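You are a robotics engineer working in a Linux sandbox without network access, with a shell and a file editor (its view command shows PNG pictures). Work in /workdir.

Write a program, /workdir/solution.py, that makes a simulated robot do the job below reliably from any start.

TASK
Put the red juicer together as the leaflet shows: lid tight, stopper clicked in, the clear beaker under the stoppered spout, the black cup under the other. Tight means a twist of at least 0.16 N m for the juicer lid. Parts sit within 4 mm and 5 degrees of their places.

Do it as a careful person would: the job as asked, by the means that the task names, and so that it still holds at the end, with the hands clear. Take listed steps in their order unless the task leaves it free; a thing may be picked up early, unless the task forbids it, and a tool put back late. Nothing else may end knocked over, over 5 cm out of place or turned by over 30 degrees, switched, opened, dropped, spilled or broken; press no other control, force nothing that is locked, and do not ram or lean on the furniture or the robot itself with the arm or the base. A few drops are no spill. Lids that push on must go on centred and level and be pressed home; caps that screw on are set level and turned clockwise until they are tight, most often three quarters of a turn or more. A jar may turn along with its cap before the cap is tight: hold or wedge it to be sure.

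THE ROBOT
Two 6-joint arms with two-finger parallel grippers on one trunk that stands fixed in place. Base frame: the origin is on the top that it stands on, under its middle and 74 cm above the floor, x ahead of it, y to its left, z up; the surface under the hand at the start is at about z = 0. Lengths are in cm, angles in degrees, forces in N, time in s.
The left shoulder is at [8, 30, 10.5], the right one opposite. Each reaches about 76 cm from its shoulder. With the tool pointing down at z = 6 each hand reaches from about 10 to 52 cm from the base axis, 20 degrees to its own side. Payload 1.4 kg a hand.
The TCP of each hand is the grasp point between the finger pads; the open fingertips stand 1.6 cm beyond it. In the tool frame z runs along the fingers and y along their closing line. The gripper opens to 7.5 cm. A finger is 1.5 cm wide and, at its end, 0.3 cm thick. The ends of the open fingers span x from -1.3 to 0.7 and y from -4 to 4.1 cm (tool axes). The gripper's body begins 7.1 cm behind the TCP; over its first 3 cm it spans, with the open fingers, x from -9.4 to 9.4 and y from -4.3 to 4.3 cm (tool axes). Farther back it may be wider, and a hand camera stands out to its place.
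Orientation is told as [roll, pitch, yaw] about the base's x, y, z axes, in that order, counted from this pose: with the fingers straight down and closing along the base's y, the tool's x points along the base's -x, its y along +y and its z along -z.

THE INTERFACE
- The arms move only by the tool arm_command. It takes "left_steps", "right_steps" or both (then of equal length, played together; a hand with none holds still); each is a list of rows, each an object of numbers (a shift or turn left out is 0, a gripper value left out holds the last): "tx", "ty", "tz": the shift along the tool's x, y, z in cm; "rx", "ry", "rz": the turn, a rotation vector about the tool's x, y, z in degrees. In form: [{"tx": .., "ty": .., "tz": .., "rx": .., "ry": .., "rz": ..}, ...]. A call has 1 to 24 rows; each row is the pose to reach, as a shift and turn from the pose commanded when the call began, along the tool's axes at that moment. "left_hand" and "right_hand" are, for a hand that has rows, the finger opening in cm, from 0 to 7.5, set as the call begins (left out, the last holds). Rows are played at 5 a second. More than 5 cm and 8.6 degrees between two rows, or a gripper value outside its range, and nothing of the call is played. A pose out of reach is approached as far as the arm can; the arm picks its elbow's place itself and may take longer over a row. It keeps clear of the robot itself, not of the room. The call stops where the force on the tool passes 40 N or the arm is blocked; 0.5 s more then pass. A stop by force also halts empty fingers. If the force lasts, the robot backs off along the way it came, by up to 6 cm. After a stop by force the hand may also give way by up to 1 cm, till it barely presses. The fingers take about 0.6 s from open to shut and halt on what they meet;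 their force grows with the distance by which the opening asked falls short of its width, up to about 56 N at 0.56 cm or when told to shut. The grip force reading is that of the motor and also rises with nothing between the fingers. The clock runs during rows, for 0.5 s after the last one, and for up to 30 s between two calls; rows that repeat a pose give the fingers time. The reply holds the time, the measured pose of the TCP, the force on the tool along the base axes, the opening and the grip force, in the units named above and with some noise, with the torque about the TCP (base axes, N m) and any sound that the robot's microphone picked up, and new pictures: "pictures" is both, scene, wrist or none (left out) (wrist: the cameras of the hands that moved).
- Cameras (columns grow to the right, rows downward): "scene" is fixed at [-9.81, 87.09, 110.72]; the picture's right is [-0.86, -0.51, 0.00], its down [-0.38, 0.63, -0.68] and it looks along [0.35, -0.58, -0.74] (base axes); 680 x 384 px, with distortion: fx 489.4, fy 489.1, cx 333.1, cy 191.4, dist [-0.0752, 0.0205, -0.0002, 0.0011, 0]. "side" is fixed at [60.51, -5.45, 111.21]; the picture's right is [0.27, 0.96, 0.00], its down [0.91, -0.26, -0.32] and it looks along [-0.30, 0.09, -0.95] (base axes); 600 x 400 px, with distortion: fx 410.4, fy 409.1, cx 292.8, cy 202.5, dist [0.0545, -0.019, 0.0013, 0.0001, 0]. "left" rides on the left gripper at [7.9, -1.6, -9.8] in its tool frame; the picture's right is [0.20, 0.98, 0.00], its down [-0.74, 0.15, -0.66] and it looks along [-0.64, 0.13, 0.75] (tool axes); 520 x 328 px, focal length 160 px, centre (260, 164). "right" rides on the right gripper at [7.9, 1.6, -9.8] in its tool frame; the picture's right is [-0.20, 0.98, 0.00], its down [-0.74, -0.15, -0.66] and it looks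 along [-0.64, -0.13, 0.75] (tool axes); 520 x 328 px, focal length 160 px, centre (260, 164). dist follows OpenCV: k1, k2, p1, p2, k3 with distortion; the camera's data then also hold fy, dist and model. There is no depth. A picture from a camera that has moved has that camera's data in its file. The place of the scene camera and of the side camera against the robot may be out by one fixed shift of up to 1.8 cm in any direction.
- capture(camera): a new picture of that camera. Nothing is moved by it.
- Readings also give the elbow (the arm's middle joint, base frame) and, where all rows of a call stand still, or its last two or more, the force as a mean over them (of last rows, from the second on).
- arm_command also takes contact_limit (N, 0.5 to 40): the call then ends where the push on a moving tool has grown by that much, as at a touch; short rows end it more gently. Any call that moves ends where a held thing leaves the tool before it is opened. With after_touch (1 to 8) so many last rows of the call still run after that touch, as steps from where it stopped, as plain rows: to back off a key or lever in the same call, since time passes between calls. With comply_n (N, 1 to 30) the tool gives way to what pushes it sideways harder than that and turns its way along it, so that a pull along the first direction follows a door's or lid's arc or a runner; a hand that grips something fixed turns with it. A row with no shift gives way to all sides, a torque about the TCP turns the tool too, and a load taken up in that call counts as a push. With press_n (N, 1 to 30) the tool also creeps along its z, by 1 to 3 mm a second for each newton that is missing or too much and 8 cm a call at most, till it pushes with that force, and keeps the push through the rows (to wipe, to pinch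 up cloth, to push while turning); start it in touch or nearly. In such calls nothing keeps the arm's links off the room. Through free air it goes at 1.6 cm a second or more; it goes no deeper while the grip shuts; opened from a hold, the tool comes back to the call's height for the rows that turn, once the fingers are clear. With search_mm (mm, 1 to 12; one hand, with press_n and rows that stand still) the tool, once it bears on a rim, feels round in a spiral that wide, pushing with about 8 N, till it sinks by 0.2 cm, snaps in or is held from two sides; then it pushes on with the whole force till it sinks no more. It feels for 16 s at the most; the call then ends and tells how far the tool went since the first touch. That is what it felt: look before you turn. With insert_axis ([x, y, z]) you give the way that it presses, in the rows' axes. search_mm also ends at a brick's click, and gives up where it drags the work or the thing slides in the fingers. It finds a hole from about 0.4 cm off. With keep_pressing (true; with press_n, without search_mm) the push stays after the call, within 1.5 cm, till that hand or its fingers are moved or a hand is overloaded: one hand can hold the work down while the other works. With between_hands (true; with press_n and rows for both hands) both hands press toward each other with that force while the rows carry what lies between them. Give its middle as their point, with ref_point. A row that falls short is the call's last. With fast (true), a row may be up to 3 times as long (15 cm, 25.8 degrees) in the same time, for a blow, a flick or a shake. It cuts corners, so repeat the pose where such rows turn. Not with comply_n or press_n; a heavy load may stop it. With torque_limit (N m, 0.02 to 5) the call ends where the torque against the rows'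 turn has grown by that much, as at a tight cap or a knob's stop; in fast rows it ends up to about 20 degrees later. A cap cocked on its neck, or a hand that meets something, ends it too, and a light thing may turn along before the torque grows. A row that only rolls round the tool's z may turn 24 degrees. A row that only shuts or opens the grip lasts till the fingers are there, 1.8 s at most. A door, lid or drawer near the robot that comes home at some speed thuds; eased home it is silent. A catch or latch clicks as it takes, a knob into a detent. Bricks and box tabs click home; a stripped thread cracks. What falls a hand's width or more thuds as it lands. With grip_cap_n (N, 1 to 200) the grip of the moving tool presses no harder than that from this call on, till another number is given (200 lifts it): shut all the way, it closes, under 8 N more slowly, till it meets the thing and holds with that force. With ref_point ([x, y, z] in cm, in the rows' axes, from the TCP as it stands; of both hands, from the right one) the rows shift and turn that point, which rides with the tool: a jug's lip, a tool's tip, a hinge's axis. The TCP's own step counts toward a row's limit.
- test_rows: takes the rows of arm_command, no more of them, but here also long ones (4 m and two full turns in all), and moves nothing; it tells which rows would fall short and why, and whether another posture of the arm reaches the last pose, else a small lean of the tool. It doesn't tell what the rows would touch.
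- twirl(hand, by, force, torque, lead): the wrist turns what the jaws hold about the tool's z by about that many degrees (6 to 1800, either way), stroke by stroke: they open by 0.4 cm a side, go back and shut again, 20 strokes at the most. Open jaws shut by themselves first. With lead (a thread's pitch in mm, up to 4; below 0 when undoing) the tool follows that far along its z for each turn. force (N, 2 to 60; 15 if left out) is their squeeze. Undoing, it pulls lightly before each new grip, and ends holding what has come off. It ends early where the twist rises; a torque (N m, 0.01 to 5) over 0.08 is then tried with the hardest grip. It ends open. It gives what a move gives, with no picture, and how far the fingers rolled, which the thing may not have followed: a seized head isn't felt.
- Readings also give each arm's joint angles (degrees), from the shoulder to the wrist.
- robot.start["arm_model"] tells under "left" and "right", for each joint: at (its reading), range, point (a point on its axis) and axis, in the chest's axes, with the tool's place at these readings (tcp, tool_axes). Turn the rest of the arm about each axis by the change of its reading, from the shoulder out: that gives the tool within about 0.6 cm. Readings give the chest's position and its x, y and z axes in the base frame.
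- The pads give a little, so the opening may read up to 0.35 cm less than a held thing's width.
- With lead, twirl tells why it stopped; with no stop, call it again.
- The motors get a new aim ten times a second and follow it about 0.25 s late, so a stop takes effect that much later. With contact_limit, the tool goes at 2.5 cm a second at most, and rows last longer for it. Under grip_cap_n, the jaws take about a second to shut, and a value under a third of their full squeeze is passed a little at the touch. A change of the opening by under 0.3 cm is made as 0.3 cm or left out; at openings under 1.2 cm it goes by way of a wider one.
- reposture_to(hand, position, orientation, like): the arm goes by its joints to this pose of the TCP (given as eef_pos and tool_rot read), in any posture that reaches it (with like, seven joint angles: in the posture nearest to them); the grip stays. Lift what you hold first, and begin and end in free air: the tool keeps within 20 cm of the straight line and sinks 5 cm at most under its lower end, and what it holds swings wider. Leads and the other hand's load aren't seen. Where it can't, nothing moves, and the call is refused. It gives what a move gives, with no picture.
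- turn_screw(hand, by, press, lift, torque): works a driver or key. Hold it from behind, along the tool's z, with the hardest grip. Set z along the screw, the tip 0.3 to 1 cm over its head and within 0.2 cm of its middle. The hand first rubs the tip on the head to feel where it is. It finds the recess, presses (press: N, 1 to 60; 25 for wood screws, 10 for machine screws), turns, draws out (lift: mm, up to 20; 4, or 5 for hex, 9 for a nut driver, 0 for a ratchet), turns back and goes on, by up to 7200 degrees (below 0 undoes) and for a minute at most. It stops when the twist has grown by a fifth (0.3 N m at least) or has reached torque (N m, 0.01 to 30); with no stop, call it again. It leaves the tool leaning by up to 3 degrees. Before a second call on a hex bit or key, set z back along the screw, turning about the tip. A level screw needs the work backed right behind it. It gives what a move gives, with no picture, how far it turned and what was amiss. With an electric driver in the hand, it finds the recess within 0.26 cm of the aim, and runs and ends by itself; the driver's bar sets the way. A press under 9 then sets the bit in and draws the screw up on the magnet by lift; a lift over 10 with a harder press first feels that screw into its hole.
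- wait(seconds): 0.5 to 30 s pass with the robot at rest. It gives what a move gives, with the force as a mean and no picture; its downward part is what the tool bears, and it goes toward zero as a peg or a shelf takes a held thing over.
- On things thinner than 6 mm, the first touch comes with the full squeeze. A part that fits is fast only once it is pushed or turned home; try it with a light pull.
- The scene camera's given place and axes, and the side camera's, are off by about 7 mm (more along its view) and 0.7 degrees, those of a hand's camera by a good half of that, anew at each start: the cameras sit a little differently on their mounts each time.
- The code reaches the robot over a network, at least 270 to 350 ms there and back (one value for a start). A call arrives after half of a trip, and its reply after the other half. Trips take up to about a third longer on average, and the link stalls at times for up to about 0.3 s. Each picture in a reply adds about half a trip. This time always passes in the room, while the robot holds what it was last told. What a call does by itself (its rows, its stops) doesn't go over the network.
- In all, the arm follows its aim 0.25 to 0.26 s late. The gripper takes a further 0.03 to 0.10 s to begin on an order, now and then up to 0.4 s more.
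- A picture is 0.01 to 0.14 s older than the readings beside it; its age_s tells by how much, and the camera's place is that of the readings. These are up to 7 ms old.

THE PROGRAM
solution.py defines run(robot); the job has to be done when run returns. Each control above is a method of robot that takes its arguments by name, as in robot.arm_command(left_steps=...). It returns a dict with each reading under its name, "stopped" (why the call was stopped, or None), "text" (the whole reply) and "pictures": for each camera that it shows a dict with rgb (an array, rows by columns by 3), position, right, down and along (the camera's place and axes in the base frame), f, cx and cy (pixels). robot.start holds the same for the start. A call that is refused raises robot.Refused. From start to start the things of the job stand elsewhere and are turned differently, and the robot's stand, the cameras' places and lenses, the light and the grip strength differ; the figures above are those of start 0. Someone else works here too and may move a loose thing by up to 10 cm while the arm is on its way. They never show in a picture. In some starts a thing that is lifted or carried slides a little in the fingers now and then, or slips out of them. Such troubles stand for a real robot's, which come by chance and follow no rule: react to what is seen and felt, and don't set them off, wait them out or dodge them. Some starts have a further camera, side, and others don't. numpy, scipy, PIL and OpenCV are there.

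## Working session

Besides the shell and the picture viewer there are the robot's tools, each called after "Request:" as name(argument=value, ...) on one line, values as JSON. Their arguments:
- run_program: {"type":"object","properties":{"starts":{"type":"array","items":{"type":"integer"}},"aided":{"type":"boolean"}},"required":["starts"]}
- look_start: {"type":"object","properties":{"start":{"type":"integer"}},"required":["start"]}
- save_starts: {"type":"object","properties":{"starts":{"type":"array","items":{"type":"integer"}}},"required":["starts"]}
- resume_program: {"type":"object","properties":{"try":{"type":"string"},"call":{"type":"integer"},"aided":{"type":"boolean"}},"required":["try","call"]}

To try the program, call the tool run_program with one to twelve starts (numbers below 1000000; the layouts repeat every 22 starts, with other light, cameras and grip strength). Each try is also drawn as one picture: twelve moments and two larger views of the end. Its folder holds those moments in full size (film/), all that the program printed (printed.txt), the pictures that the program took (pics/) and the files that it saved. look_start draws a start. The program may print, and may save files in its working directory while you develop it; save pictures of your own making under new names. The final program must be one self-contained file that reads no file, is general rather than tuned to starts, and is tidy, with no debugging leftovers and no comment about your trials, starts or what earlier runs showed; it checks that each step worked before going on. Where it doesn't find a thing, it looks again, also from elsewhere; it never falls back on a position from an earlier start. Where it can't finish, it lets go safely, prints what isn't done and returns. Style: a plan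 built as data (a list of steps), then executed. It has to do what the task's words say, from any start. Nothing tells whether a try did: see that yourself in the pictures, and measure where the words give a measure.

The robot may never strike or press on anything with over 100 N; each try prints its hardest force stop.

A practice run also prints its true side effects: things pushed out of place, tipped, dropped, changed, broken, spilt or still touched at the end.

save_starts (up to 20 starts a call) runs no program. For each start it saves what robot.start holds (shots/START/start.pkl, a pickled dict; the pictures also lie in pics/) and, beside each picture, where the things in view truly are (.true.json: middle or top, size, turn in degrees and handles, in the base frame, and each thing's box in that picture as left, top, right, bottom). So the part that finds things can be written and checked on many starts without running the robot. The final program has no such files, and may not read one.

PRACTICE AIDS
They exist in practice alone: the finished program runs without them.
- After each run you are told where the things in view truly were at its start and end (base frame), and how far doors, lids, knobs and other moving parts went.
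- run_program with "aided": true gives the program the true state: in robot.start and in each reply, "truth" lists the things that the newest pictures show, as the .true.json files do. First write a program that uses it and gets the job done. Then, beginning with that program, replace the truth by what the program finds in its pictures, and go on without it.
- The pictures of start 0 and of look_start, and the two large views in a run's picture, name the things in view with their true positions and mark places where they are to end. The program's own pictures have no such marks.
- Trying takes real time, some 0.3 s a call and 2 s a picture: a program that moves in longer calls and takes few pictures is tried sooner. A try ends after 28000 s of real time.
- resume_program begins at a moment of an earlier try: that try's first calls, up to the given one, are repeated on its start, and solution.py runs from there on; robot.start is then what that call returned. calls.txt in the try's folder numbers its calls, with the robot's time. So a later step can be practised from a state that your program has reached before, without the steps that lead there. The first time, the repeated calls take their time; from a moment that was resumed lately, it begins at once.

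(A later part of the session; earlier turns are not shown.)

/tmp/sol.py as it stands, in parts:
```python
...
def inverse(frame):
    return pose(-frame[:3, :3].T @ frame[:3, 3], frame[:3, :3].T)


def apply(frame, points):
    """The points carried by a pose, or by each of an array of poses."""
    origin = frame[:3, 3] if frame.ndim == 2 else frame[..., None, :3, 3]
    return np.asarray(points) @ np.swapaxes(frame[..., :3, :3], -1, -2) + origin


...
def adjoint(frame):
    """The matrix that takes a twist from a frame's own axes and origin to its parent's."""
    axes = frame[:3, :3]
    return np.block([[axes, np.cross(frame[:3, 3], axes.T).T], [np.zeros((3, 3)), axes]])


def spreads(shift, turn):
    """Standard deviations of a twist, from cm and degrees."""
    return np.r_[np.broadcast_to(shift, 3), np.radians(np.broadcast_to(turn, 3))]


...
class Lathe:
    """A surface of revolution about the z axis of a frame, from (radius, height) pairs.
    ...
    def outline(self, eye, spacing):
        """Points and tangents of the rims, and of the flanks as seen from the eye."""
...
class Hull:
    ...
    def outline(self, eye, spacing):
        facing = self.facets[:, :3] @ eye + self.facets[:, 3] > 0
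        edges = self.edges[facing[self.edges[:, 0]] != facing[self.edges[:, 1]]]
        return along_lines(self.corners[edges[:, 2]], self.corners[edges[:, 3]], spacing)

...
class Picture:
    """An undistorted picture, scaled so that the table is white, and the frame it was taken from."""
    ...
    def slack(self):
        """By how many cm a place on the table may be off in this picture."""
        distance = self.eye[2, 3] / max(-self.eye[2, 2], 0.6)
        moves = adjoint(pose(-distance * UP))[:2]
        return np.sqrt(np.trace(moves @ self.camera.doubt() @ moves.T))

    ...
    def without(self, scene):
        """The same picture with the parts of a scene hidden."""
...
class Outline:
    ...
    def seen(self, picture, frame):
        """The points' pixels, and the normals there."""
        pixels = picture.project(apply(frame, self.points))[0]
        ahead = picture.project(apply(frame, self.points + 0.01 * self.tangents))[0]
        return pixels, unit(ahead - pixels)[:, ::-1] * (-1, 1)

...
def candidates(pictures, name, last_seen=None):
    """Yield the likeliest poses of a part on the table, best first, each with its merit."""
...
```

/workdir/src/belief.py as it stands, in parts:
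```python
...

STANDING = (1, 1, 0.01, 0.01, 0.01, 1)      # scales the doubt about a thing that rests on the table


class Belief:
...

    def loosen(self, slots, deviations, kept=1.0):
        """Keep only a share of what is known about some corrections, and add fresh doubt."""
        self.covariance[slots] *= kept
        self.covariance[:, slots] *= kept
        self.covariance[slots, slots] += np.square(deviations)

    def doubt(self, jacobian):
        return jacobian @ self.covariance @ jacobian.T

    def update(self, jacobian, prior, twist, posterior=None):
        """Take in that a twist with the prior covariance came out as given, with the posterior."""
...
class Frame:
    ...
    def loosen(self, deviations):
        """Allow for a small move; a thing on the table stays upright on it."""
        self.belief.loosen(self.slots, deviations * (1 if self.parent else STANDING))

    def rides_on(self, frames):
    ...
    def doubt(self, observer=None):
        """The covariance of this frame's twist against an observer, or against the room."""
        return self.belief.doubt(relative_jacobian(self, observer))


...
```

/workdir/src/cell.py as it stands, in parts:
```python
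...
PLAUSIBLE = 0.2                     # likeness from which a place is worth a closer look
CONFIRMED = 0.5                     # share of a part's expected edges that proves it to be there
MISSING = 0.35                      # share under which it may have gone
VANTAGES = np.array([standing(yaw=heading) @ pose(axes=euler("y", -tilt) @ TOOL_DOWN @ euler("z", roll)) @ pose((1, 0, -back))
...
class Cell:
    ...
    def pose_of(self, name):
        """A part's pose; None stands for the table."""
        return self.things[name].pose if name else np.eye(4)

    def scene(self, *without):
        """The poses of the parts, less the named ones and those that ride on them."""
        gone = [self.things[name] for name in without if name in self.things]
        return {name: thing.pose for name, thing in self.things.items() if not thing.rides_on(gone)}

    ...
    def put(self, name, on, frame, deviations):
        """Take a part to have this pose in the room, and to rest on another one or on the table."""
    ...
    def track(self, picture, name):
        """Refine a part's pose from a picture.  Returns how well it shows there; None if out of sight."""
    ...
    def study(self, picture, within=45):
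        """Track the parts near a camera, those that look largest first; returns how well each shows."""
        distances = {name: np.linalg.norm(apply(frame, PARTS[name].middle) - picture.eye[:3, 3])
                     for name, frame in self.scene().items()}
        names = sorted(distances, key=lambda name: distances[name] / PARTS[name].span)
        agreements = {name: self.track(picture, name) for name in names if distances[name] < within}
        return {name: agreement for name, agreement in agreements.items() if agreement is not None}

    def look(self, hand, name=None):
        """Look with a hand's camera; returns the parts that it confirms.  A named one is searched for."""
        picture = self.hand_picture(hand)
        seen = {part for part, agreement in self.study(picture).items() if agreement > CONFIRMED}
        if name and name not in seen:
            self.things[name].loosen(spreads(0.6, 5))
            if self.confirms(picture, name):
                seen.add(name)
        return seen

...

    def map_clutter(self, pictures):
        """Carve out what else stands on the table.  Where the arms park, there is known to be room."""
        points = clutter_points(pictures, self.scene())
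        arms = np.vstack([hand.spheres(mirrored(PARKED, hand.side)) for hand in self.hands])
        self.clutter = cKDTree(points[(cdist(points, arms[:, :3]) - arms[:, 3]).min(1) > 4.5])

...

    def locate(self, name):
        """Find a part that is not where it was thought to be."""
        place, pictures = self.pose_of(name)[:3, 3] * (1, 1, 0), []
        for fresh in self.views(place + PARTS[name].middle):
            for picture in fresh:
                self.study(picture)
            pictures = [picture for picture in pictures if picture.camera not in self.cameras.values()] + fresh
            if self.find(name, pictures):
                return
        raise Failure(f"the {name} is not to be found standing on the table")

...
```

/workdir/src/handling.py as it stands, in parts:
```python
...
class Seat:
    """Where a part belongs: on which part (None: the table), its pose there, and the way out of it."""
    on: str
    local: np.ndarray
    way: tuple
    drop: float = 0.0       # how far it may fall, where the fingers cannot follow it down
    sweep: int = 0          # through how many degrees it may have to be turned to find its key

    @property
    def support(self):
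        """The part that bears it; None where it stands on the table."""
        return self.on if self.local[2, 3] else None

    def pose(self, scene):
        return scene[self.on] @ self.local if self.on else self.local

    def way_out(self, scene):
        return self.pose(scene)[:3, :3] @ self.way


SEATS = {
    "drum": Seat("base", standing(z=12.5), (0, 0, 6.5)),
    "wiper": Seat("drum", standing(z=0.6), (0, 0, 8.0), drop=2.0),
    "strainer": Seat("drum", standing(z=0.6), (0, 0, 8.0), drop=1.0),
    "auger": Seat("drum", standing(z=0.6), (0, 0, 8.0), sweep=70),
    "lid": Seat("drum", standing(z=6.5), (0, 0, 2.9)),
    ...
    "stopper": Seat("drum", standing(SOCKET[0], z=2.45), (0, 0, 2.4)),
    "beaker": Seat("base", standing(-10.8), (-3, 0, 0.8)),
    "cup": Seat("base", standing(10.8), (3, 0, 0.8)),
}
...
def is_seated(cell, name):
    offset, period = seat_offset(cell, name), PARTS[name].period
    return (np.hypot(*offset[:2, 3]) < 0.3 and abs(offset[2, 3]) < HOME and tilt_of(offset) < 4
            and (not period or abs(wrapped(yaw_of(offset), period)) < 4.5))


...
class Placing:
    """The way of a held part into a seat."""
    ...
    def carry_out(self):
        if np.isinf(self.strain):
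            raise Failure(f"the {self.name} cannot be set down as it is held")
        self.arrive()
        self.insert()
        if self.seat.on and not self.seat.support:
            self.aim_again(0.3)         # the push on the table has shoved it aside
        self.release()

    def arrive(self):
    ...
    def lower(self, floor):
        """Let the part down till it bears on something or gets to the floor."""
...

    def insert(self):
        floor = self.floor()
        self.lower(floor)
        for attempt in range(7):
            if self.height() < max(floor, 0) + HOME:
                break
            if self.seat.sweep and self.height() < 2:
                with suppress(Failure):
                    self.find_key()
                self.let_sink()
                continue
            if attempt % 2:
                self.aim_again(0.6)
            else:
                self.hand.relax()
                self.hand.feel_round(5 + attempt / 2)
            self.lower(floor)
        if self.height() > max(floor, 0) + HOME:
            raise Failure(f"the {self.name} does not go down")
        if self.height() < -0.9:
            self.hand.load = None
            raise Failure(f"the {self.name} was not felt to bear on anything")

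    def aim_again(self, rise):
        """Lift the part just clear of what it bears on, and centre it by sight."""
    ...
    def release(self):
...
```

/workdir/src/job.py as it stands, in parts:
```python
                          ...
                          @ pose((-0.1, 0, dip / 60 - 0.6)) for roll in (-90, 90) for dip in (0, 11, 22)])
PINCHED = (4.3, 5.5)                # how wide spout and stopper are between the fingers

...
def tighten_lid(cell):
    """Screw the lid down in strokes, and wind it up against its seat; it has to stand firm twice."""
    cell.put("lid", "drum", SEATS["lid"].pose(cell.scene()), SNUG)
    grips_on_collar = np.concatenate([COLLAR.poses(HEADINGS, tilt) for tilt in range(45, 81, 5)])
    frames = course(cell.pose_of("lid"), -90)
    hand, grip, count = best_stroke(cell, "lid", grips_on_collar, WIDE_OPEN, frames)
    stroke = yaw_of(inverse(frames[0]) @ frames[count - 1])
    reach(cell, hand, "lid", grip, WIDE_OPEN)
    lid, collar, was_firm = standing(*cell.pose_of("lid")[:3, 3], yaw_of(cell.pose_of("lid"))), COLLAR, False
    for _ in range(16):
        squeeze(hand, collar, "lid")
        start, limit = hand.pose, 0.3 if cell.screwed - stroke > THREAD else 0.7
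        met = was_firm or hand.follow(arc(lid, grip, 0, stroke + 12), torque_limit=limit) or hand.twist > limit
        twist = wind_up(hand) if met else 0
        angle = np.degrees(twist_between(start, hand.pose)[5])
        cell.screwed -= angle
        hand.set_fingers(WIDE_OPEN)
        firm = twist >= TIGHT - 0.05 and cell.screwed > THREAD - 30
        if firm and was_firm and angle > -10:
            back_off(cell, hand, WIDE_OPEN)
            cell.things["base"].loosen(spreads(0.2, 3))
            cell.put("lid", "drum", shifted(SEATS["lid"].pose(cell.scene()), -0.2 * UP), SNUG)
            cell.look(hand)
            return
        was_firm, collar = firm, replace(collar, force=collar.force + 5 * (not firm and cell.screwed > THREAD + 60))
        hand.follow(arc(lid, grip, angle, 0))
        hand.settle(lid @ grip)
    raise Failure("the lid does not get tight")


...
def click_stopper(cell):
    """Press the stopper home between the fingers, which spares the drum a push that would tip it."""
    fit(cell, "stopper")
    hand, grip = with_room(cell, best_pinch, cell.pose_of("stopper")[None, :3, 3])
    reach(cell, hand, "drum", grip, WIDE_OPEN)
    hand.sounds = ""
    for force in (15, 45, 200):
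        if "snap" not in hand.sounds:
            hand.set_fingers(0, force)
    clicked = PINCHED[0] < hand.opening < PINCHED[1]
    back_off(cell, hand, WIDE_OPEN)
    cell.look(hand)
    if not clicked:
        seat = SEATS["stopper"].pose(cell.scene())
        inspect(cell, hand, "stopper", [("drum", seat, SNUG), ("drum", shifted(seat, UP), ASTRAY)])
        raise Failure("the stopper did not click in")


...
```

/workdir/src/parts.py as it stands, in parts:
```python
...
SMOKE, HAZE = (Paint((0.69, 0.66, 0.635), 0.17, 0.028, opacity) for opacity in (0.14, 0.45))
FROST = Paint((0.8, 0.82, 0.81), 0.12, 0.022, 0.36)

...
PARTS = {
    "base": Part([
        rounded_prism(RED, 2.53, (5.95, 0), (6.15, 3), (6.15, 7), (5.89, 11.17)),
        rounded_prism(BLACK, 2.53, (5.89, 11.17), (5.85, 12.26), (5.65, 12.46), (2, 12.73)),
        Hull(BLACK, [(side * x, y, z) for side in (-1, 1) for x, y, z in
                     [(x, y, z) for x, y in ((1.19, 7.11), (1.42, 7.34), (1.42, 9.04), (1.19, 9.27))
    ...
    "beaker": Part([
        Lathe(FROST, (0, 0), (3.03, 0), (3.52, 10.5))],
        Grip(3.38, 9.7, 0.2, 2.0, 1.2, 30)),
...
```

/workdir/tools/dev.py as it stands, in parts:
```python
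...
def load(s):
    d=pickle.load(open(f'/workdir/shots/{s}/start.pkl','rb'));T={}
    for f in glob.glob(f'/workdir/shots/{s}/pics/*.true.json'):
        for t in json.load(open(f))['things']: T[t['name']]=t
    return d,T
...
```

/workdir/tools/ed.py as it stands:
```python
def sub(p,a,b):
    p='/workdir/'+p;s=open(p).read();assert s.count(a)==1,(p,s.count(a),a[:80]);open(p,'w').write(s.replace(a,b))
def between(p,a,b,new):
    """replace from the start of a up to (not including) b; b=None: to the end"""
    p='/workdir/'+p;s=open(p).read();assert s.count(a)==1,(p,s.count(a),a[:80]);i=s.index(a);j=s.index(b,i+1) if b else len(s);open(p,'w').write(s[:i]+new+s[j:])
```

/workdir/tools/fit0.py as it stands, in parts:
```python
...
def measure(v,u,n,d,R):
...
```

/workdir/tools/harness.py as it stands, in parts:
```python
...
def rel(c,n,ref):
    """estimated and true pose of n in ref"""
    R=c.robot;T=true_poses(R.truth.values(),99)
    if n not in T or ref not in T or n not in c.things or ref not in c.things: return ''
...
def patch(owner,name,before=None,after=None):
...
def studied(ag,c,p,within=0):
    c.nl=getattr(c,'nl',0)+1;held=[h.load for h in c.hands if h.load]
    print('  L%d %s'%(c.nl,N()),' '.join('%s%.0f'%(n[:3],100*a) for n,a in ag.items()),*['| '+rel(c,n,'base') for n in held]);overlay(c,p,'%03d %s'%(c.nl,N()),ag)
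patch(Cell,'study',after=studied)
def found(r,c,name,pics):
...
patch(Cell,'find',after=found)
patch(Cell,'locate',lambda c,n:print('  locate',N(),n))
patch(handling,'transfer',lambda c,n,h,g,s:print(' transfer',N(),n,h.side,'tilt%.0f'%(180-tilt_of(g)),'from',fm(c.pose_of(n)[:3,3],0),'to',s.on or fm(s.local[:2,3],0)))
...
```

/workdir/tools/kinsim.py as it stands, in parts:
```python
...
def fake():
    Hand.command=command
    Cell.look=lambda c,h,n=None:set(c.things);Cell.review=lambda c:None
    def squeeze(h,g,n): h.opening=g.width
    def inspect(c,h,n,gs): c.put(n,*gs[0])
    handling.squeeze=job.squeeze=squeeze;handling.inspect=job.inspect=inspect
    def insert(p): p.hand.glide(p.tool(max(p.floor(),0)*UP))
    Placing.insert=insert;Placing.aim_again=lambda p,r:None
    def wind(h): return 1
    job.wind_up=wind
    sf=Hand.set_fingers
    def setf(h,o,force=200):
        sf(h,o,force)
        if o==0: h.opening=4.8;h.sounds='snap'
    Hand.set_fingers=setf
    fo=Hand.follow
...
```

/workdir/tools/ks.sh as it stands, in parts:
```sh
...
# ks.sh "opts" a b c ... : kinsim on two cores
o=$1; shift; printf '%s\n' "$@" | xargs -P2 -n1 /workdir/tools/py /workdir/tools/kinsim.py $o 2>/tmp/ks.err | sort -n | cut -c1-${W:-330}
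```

View /workdir/view/a.png

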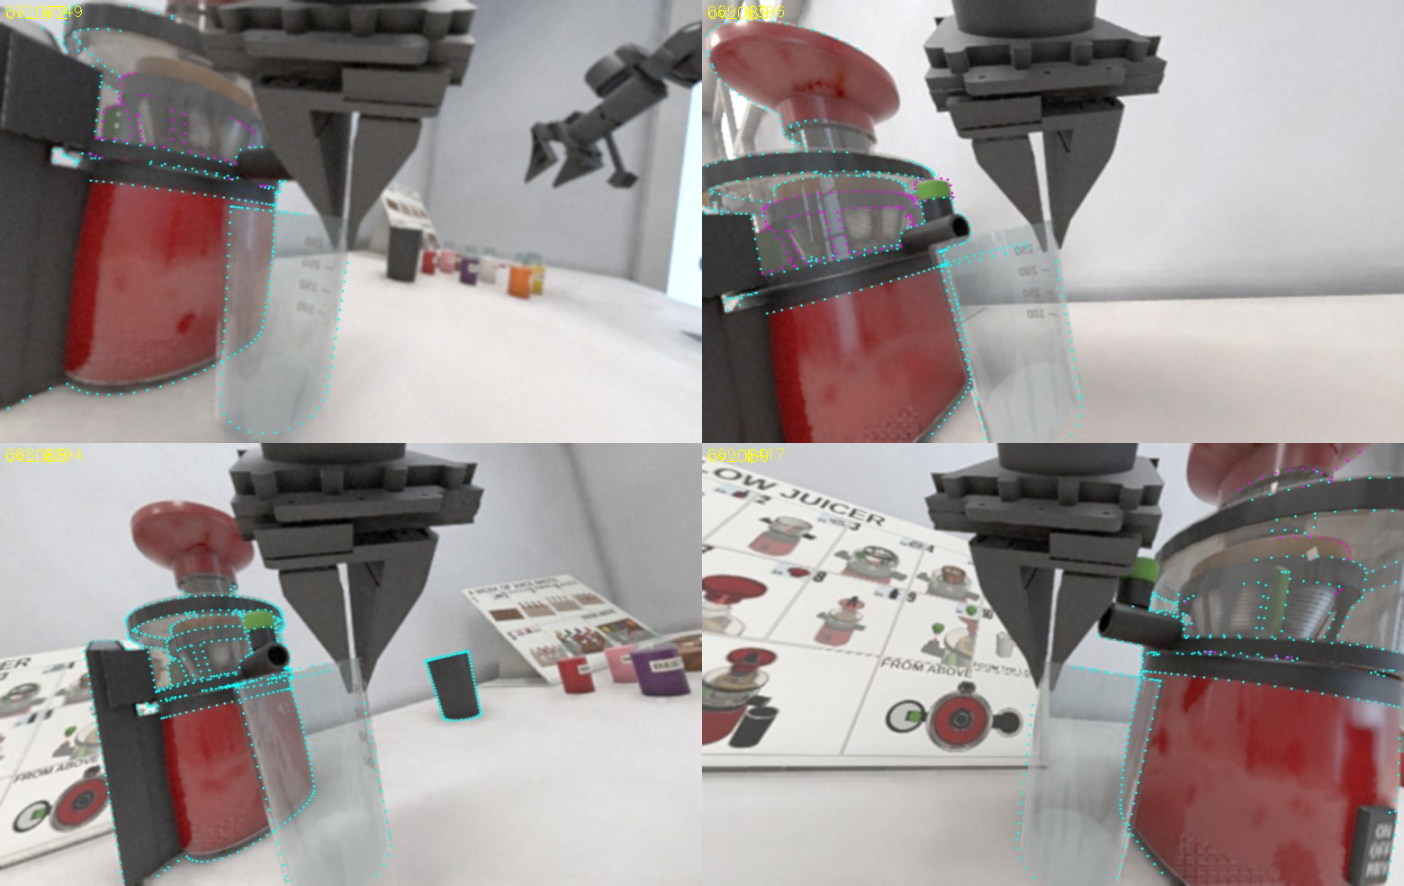

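```bash
cd /workdir; python - <<'EOF'
import cv2,numpy as np,glob
def g(run,n):
    fs=[f for f in glob.glob(f'/workdir/runs/{run}/pics/*.png') if 'left' in f or 'right' in f]
    f=min(fs,key=lambda f:abs(int(f.split('/')[-1][:3])-n));print(f)
    return cv2.imread(f)[::-1,::-1]
a=g('022_start2',353)[135:328,135:285];b=g('022_start8',421)[135:328,200:350]
c=g('022_start10',398)[135:328,160:310]
o=np.hstack([cv2.resize(cv2.convertScaleAbs(x,alpha=255/np.percentile(x,99)),None,fx=3,fy=3,interpolation=cv2.INTER_CUBIC) for x in (a,b,c)]);cv2.imwrite('/workdir/view/a.png',o)
EOF
sed -n '/^STEP 11/,/^STEP 12/p' runs/022_start2/dev.txt | grep "  L"; ls runs/022_start2/pics | grep -E "^3[3-7].*png" | tr '\n' ' '
```

```text
/workdir/runs/022_start2/pics/353_left.png
/workdir/runs/022_start8/pics/421_left.png
/workdir/runs/022_start10/pics/400_right.png
  L66 #327 bas78 dru59 lid70 bea89 cup100 wip30 hop88 str54 pus90 aug31 sto94
  L67 #327 bas90 dru72 lid77 hop92 bea85 wip34 cup100 str53 pus86 aug27 sto87
  L68 #330 bea85 sto84
  L69 #332 bea73 sto73
  L70 #340 bea42 sto76 | bea true(-37.6 4.6 2.2) t2 err(0.3 0.1 0.3) t1
  L71 #342 bas69 bea71 dru70 lid78 wip45 str50 | bea true(-14.5 -0.1 0.5) t3 err(0.2 -0.4 0.3) t3
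  L72 #349 bas69 dru65 bea81 lid83 wip41 | bea true(-10.9 0.3 0.1) t1 err(0.2 -0.5 0.1) t0
  L73 #355 bas87 dru79 lid92 bea63 wip37 hop92 str15 pus26 aug30 sto66
331_left.png 335_left.png 337_left.png 353_left.png 356_right.png 358_right.png 365_right.png 366_scene.png 367_side.png 370_left.png 372_left.png 
```

View /workdir/view/a.png

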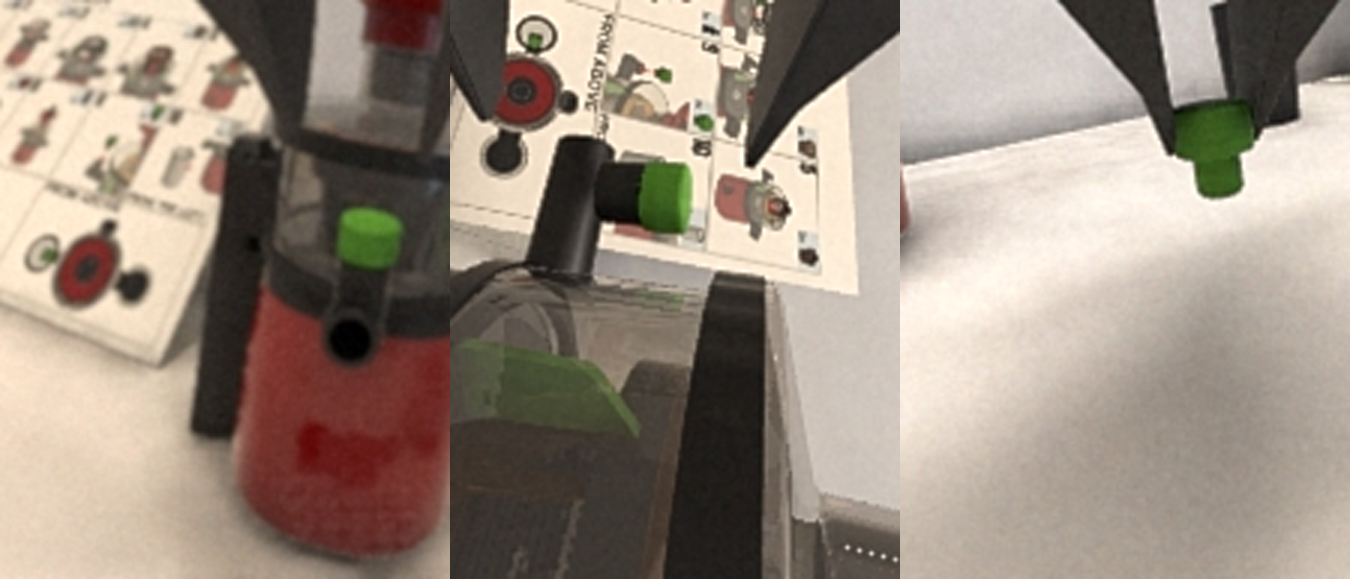

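```bash
cd /workdir; cat > tools/pic.py <<'EOF'
import glob,pickle,cv2,numpy as np
def pic(run,n):
    """the picture taken at harness call n"""
    L=[x for x in pickle.load(open(f'/workdir/runs/{run}/log.pkl','rb')) if x[1]=='capture']
    fs=sorted(glob.glob(f'/workdir/runs/{run}/pics/*.png'));fs=fs[len(fs)-len(L):]
    f=dict(zip([x[0] for x in L],fs))[n];im=cv2.imread(f)
    return im[::-1,::-1] if im.shape[1]==520 else im
EOF
tools/py - <<'EOF'
from pic import *
a=pic('022_start2',349)[135:328,135:285];b=pic('022_start8',417)[135:328,215:365]
c=pic('022_start10',394)[135:328,160:310]
o=np.hstack([cv2.resize(cv2.convertScaleAbs(x,alpha=255/np.percentile(x,99)),None,fx=3,fy=3,interpolation=cv2.INTER_CUBIC) for x in (a,b,c)]);cv2.imwrite('/workdir/view/a.png',o)
EOF
```

```text
(no output)
```

View /workdir/view/a.png

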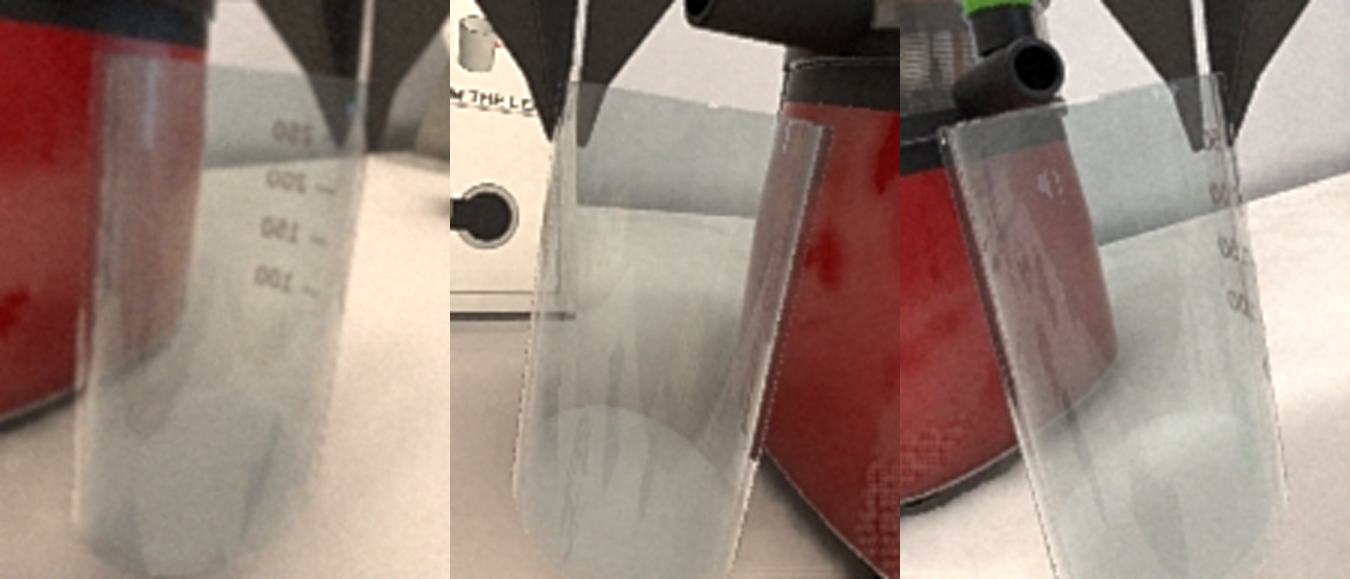

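```bash
cd /workdir; tools/py - <<'EOF'
from dev import *
for s in (0,1,5):
    d,T=load(s)
    for n in ('juice beaker','pulp cup'): print(T[n]['size'],T[n]['foot_top_z'],T[n]['yaw'],end=' | ')
    print()
EOF
head -c 1500 tools/ba.py
```

```text
[7.0, 7.0, 10.5] [0.0, 10.5] 44.0 | [7.0, 7.0, 10.5] [0.0, 10.5] -130.0 | 
[7.0, 7.0, 10.5] [0.0, 10.5] -75.0 | [7.0, 7.0, 10.5] [0.0, 10.5] -71.0 | 
[7.0, 7.0, 10.5] [0.0, 10.5] 95.0 | [7.0, 7.0, 10.5] [0.0, 10.5] -74.0 | 
from fit0 import *
import pm,sys,fit0
V=pickle.load(open('/tmp/V.pkl','rb'))
p=pm.P(json.load(open('/tmp/p.json')) if os.path.exists('/tmp/p.json') else {});M.update(pm.build(p));keys=list(p);p0=pm.P();pm.build(p0);keys=[k for k in keys if k in p0]
def disp(pr,prs,X):
    """displacement of local points X of primitive pr for each changed primitive"""
    if isinstance(pr,Lathe):
        Y=apply(inverse(pr.frame),X);rz=np.c_[np.hypot(Y[:,0],Y[:,1]),Y[:,2]];A=pr.profile[:-1];D=np.diff(pr.profile,axis=0)
        s=np.clip(((rz[:,None]-A)*D).sum(2)/(D**2).sum(1),0,1);k=np.linalg.norm(A+s[...,None]*D-rz[:,None],axis=2).argmin(1);s=s[np.arange(len(k)),k][:,None]
        f=lambda q:(lambda r:apply(q.frame,np.c_[unit(Y[:,:2])*r[:,:1],r[:,1]]))(q.profile[k]*(1-s)+q.profile[k+1]*s)
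    else:
        i,j=pr.edges[:,2],pr.edges[:,3];A=pr.corners[i];D=pr.corners[j]-A
        s=np.clip(((X[:,None]-A)*D).sum(2)/(D**2).sum(1),0,1);k=np.linalg.norm(A+s[...,None]*D-X[:,None],axis=2).argmin(1);s=s[np.arange(len(k)),k][:,None]
        f=lambda q:q.corners[i[k]]*(1-s)+q.corners[j[k]]*s
    b=f(pr);return [(f(q)-b)/.01 for q in prs]
objs={}
for v in V:
    v.things=dict(v.things)
    if not hasattr(v,'t0'): v.t0=dict(v.things)
    v.oid={n:objs.setdefault((v.run,n,tuple(T[:2,3].round(2))),len(objs)) for n,T in v.t0.items()}
nk=len(keys);no=len(objs)*3;NG=nk+no+6
ex=np.array(json.load(open('/tmp/ex.json'))) if os.path.exists('/tmp/ex.json') else np.zeros(6)
for R in map(float,sys.argv[1:]):
    M.u
```

```bash
cd /workdir; cat > /tmp/e.py <<'EOF'
from ed import *
sub('src/parts.py','''        Lathe(FROST, (0, 0), (3.03, 0), (3.52, 10.5))],''','''        Lathe(FROST, (2.98, 0), (3.5, 10.5)),
        Lathe(FROST, (0, 0.3), (2.8, 0.3), (3.3, 10.5))],''')
sub('src/parts.py','0.12, 0.022, 0.36)','0.12, 0.022, 0.2)')
B='src/belief.py'
sub(B,'''    def loosen(self, slots, deviations, kept=1.0):
        """Keep only a share of what is known about some corrections, and add fresh doubt."""
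        self.covariance[slots] *= kept
        self.covariance[:, slots] *= kept
        self.covariance[slots, slots] += np.square(deviations)
''','''    def loosen(self, slots, deviations, kept=1.0, basis=np.eye(6)):
        """Keep only a share of what is known about some corrections, and add fresh doubt."""
        self.covariance[slots] *= kept
        self.covariance[:, slots] *= kept
        self.covariance[np.ix_(slots, slots)] += basis * np.square(deviations) @ basis.T

    def bears_out(self, guess):
        """Call a function that tests a guess; where it returns false, all that it has changed is forgotten."""
        members, covariance = list(self.members), self.covariance.copy()
        states = [dict(vars(member)) for member in members]
        if guess():
            return True
        self.members, self.covariance = members, covariance
        for member, state in zip(members, states):
            vars(member).update(state)
        return False
''')
sub(B,'''        """Allow for a small move; a thing on the table stays upright on it."""
        self.belief.loosen(self.slots, deviations * (1 if self.parent else STANDING))
''','''        """Allow for a small move: a held thing swings about the fingers, one on the table stays upright."""
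        if isinstance(self.parent, Tool):
            self.belief.loosen(self.slots, deviations * PINCHED, basis=adjoint(inverse(self.local)))
        else:
            self.belief.loosen(self.slots, deviations * (1 if self.parent else STANDING))
''')
sub(B,'''that rests on the table
''','''that rests on the table
PINCHED = (1, 0.6, 1, 0.7, 1, 0.7)          # and about one between the fingers, in the tool's axes
''')
J='src/job.py'
sub(J,'PINCHED = (4.3, 5.5)   ','CLICKED = (4.3, 5.5)   ')
sub(J,'PINCHED[0] < hand.opening < PINCHED[1]','CLICKED[0] < hand.opening < CLICKED[1]')
C='src/cell.py'
between(C,'        if name and name not in seen:','    def map_clutter','''
        def is_nearby():
            self.things[name].loosen(spreads(0.6, 5))
            return (self.track(picture, name) or 0) > CERTAIN

        if name and name not in seen and self.belief.bears_out(is_nearby):
            seen.add(name)
        return seen

    def find(self, name, pictures):
        """Search the table for a part, and confirm it by its outline.  Returns whether it was found."""
        known = self.pose_of(name) if name in self.things else None
        rests = [picture.without(self.scene(name)) for picture in pictures]
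        pictures = sorted(pictures, key=Picture.slack)

        def stands_at(frame):
            self.put(name, None, frame, spreads(pictures[0].slack() + 0.8, 6))
            agreements = [self.track(picture, name) for picture in pictures]
            agreements = [agreement for agreement in agreements if agreement is not None]
            return agreements and np.percentile(agreements, 75) > CONFIRMED

        for frame, merit in islice(candidates(rests, name, known), 3):
            if merit > PLAUSIBLE and self.belief.bears_out(partial(stands_at, frame)):
                return True
            if known is None:
                self.things.pop(name, None)
        return False

''')
sub(C,'MISSING = ','CERTAIN = 0.6                       # share that does so where it was not expected\nMISSING = ')
sub(C,'''    def locate(self, name):''','''    def measure(self, name):
        """Look at a part on the table from two sides, which tells its place better than any one view."""
        views = self.views(apply(self.pose_of(name), PARTS[name].middle), 4)
        reports = ([self.study(picture, np.inf) for picture in pictures][0] for pictures in views)
        if not list(islice((report for report in reports if report.get(name, 0) > CONFIRMED), 2)):
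            self.locate(name)

    def locate(self, name):''')
H='src/handling.py'
sub(H,'''    sweep: int = 0          # through how many degrees it may have to be turned to find its key
''','''    sweep: int = 0          # through how many degrees it may have to be turned to find its key
    play: float = 0.3       # how far off its middle it may be seen to be
''')
sub(H,'(-3, 0, 0.8)),','(-3, 0, 0.8), play=0.22),')
sub(H,'(3, 0, 0.8)),','(3, 0, 0.8), play=0.22),')
sub(H,'np.hypot(*offset[:2, 3]) < 0.3 and','np.hypot(*offset[:2, 3]) < SEATS[name].play and')
sub(H,'''        self.insert()
        if self.seat.on and not self.seat.support:
            self.aim_again(0.3)         # the push on the table has shoved it aside
        self.release()
''','''        if self.seat.support:
            self.insert()
        else:
            self.set_down()
        self.release()
''')
sub(H,'''    def insert(self):''','''    def set_down(self):
        """Feel for the table.  That push shoves the part aside, so it is centred again where its place counts."""
        self.lower(-2.0)
        if self.seat.on:
            self.aim_again(0.3)

    def insert(self):''')
sub(H,'''        else:
            cell.look(hand)


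def transfer''','''        elif self.seat.on and not support:
            cell.measure(name)
        else:
            cell.look(hand)


def transfer''')
K='tools/kinsim.py'
sub(K,'Placing.insert=insert;','Placing.insert=Placing.set_down=insert;Cell.measure=lambda c,n:None;')
D='tools/harness.py'
sub(D,"*['| '+rel(c,n,'base') for n in held]","*['| '+rel(c,n,'base') for n in held or [n for n in getattr(c,'watch',()) if n in ag]]")
sub(D,"patch(Cell,'locate',","patch(Cell,'measure',lambda c,n:setattr(c,'watch',[n]),lambda r,c,n:setattr(c,'watch',[]))\npatch(Cell,'locate',")
EOF
tools/py /tmp/e.py; cat tools/ds.py | head -40; grep -l "candidates\|\.find(" tools/*.py
```

```text
from dev import *
from cell import *
SETS=sorted(glob.glob('/workdir/runs/*/survey.pkl'),key=lambda f:int(f.split('start')[1].split('/')[0]))
class R: pass
def truth_of(D):
    T={}
    for s in [D['start']]+D['shots']:
        for t in s['truth']: T[t['name']]=t
    return T
def raw(f,side=True):
    """cell without things, and views (picture, camera) as the program would have them"""
    D=pickle.load(open(f,'rb'));r=R();r.start=D['start'];c=Cell(r);T=truth_of(D);V=[]
    fixed={n:Frame(c.belief,None,camera_pose(r.start['pictures'][n]),spreads(1.2,.7)) for n in ('scene','side')[:1+side]}
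    for n,cam in fixed.items():
        p=Picture(r.start['pictures'][n],cam);c.hide_robot(p);p.name=n+'0';V.append(p)
    for s in D['shots']:
        for h in c.hands: h.tool.moved_to(s['reading'][h.side]);h.opening=s['opening'][h.side]
        h=next((h for h in c.hands if h.side==s['cam']),None)
        if not h and s['cam'] not in fixed: continue
        cam=h.camera if h else fixed[s['cam']]
        p=Picture(s['data'],cam);p.name=s['cam']
        if h: h.hide_from(p);h.check_mount(p);p.camera=cam.frozen()
        c.hide_robot(p,h);V.append(p)
    return c,T,V
```

```bash
cd /workdir && wc -l src/*.py && cat tools/stub.py && tools/py tools/build.py /tmp/built.py
```

```text
   168 src/belief.py
   230 src/cell.py
   147 src/finding.py
   214 src/geometry.py
   447 src/handling.py
   177 src/hands.py
   309 src/job.py
   132 src/kinematics.py
   140 src/parts.py
   213 src/planning.py
   218 src/vision.py
  2395 total
import sys; sys.path.insert(0,'/workdir/tools')
from harness import go
def run(robot): go(robot)
dups [] unused ['run'] lines 2385 long 18
```

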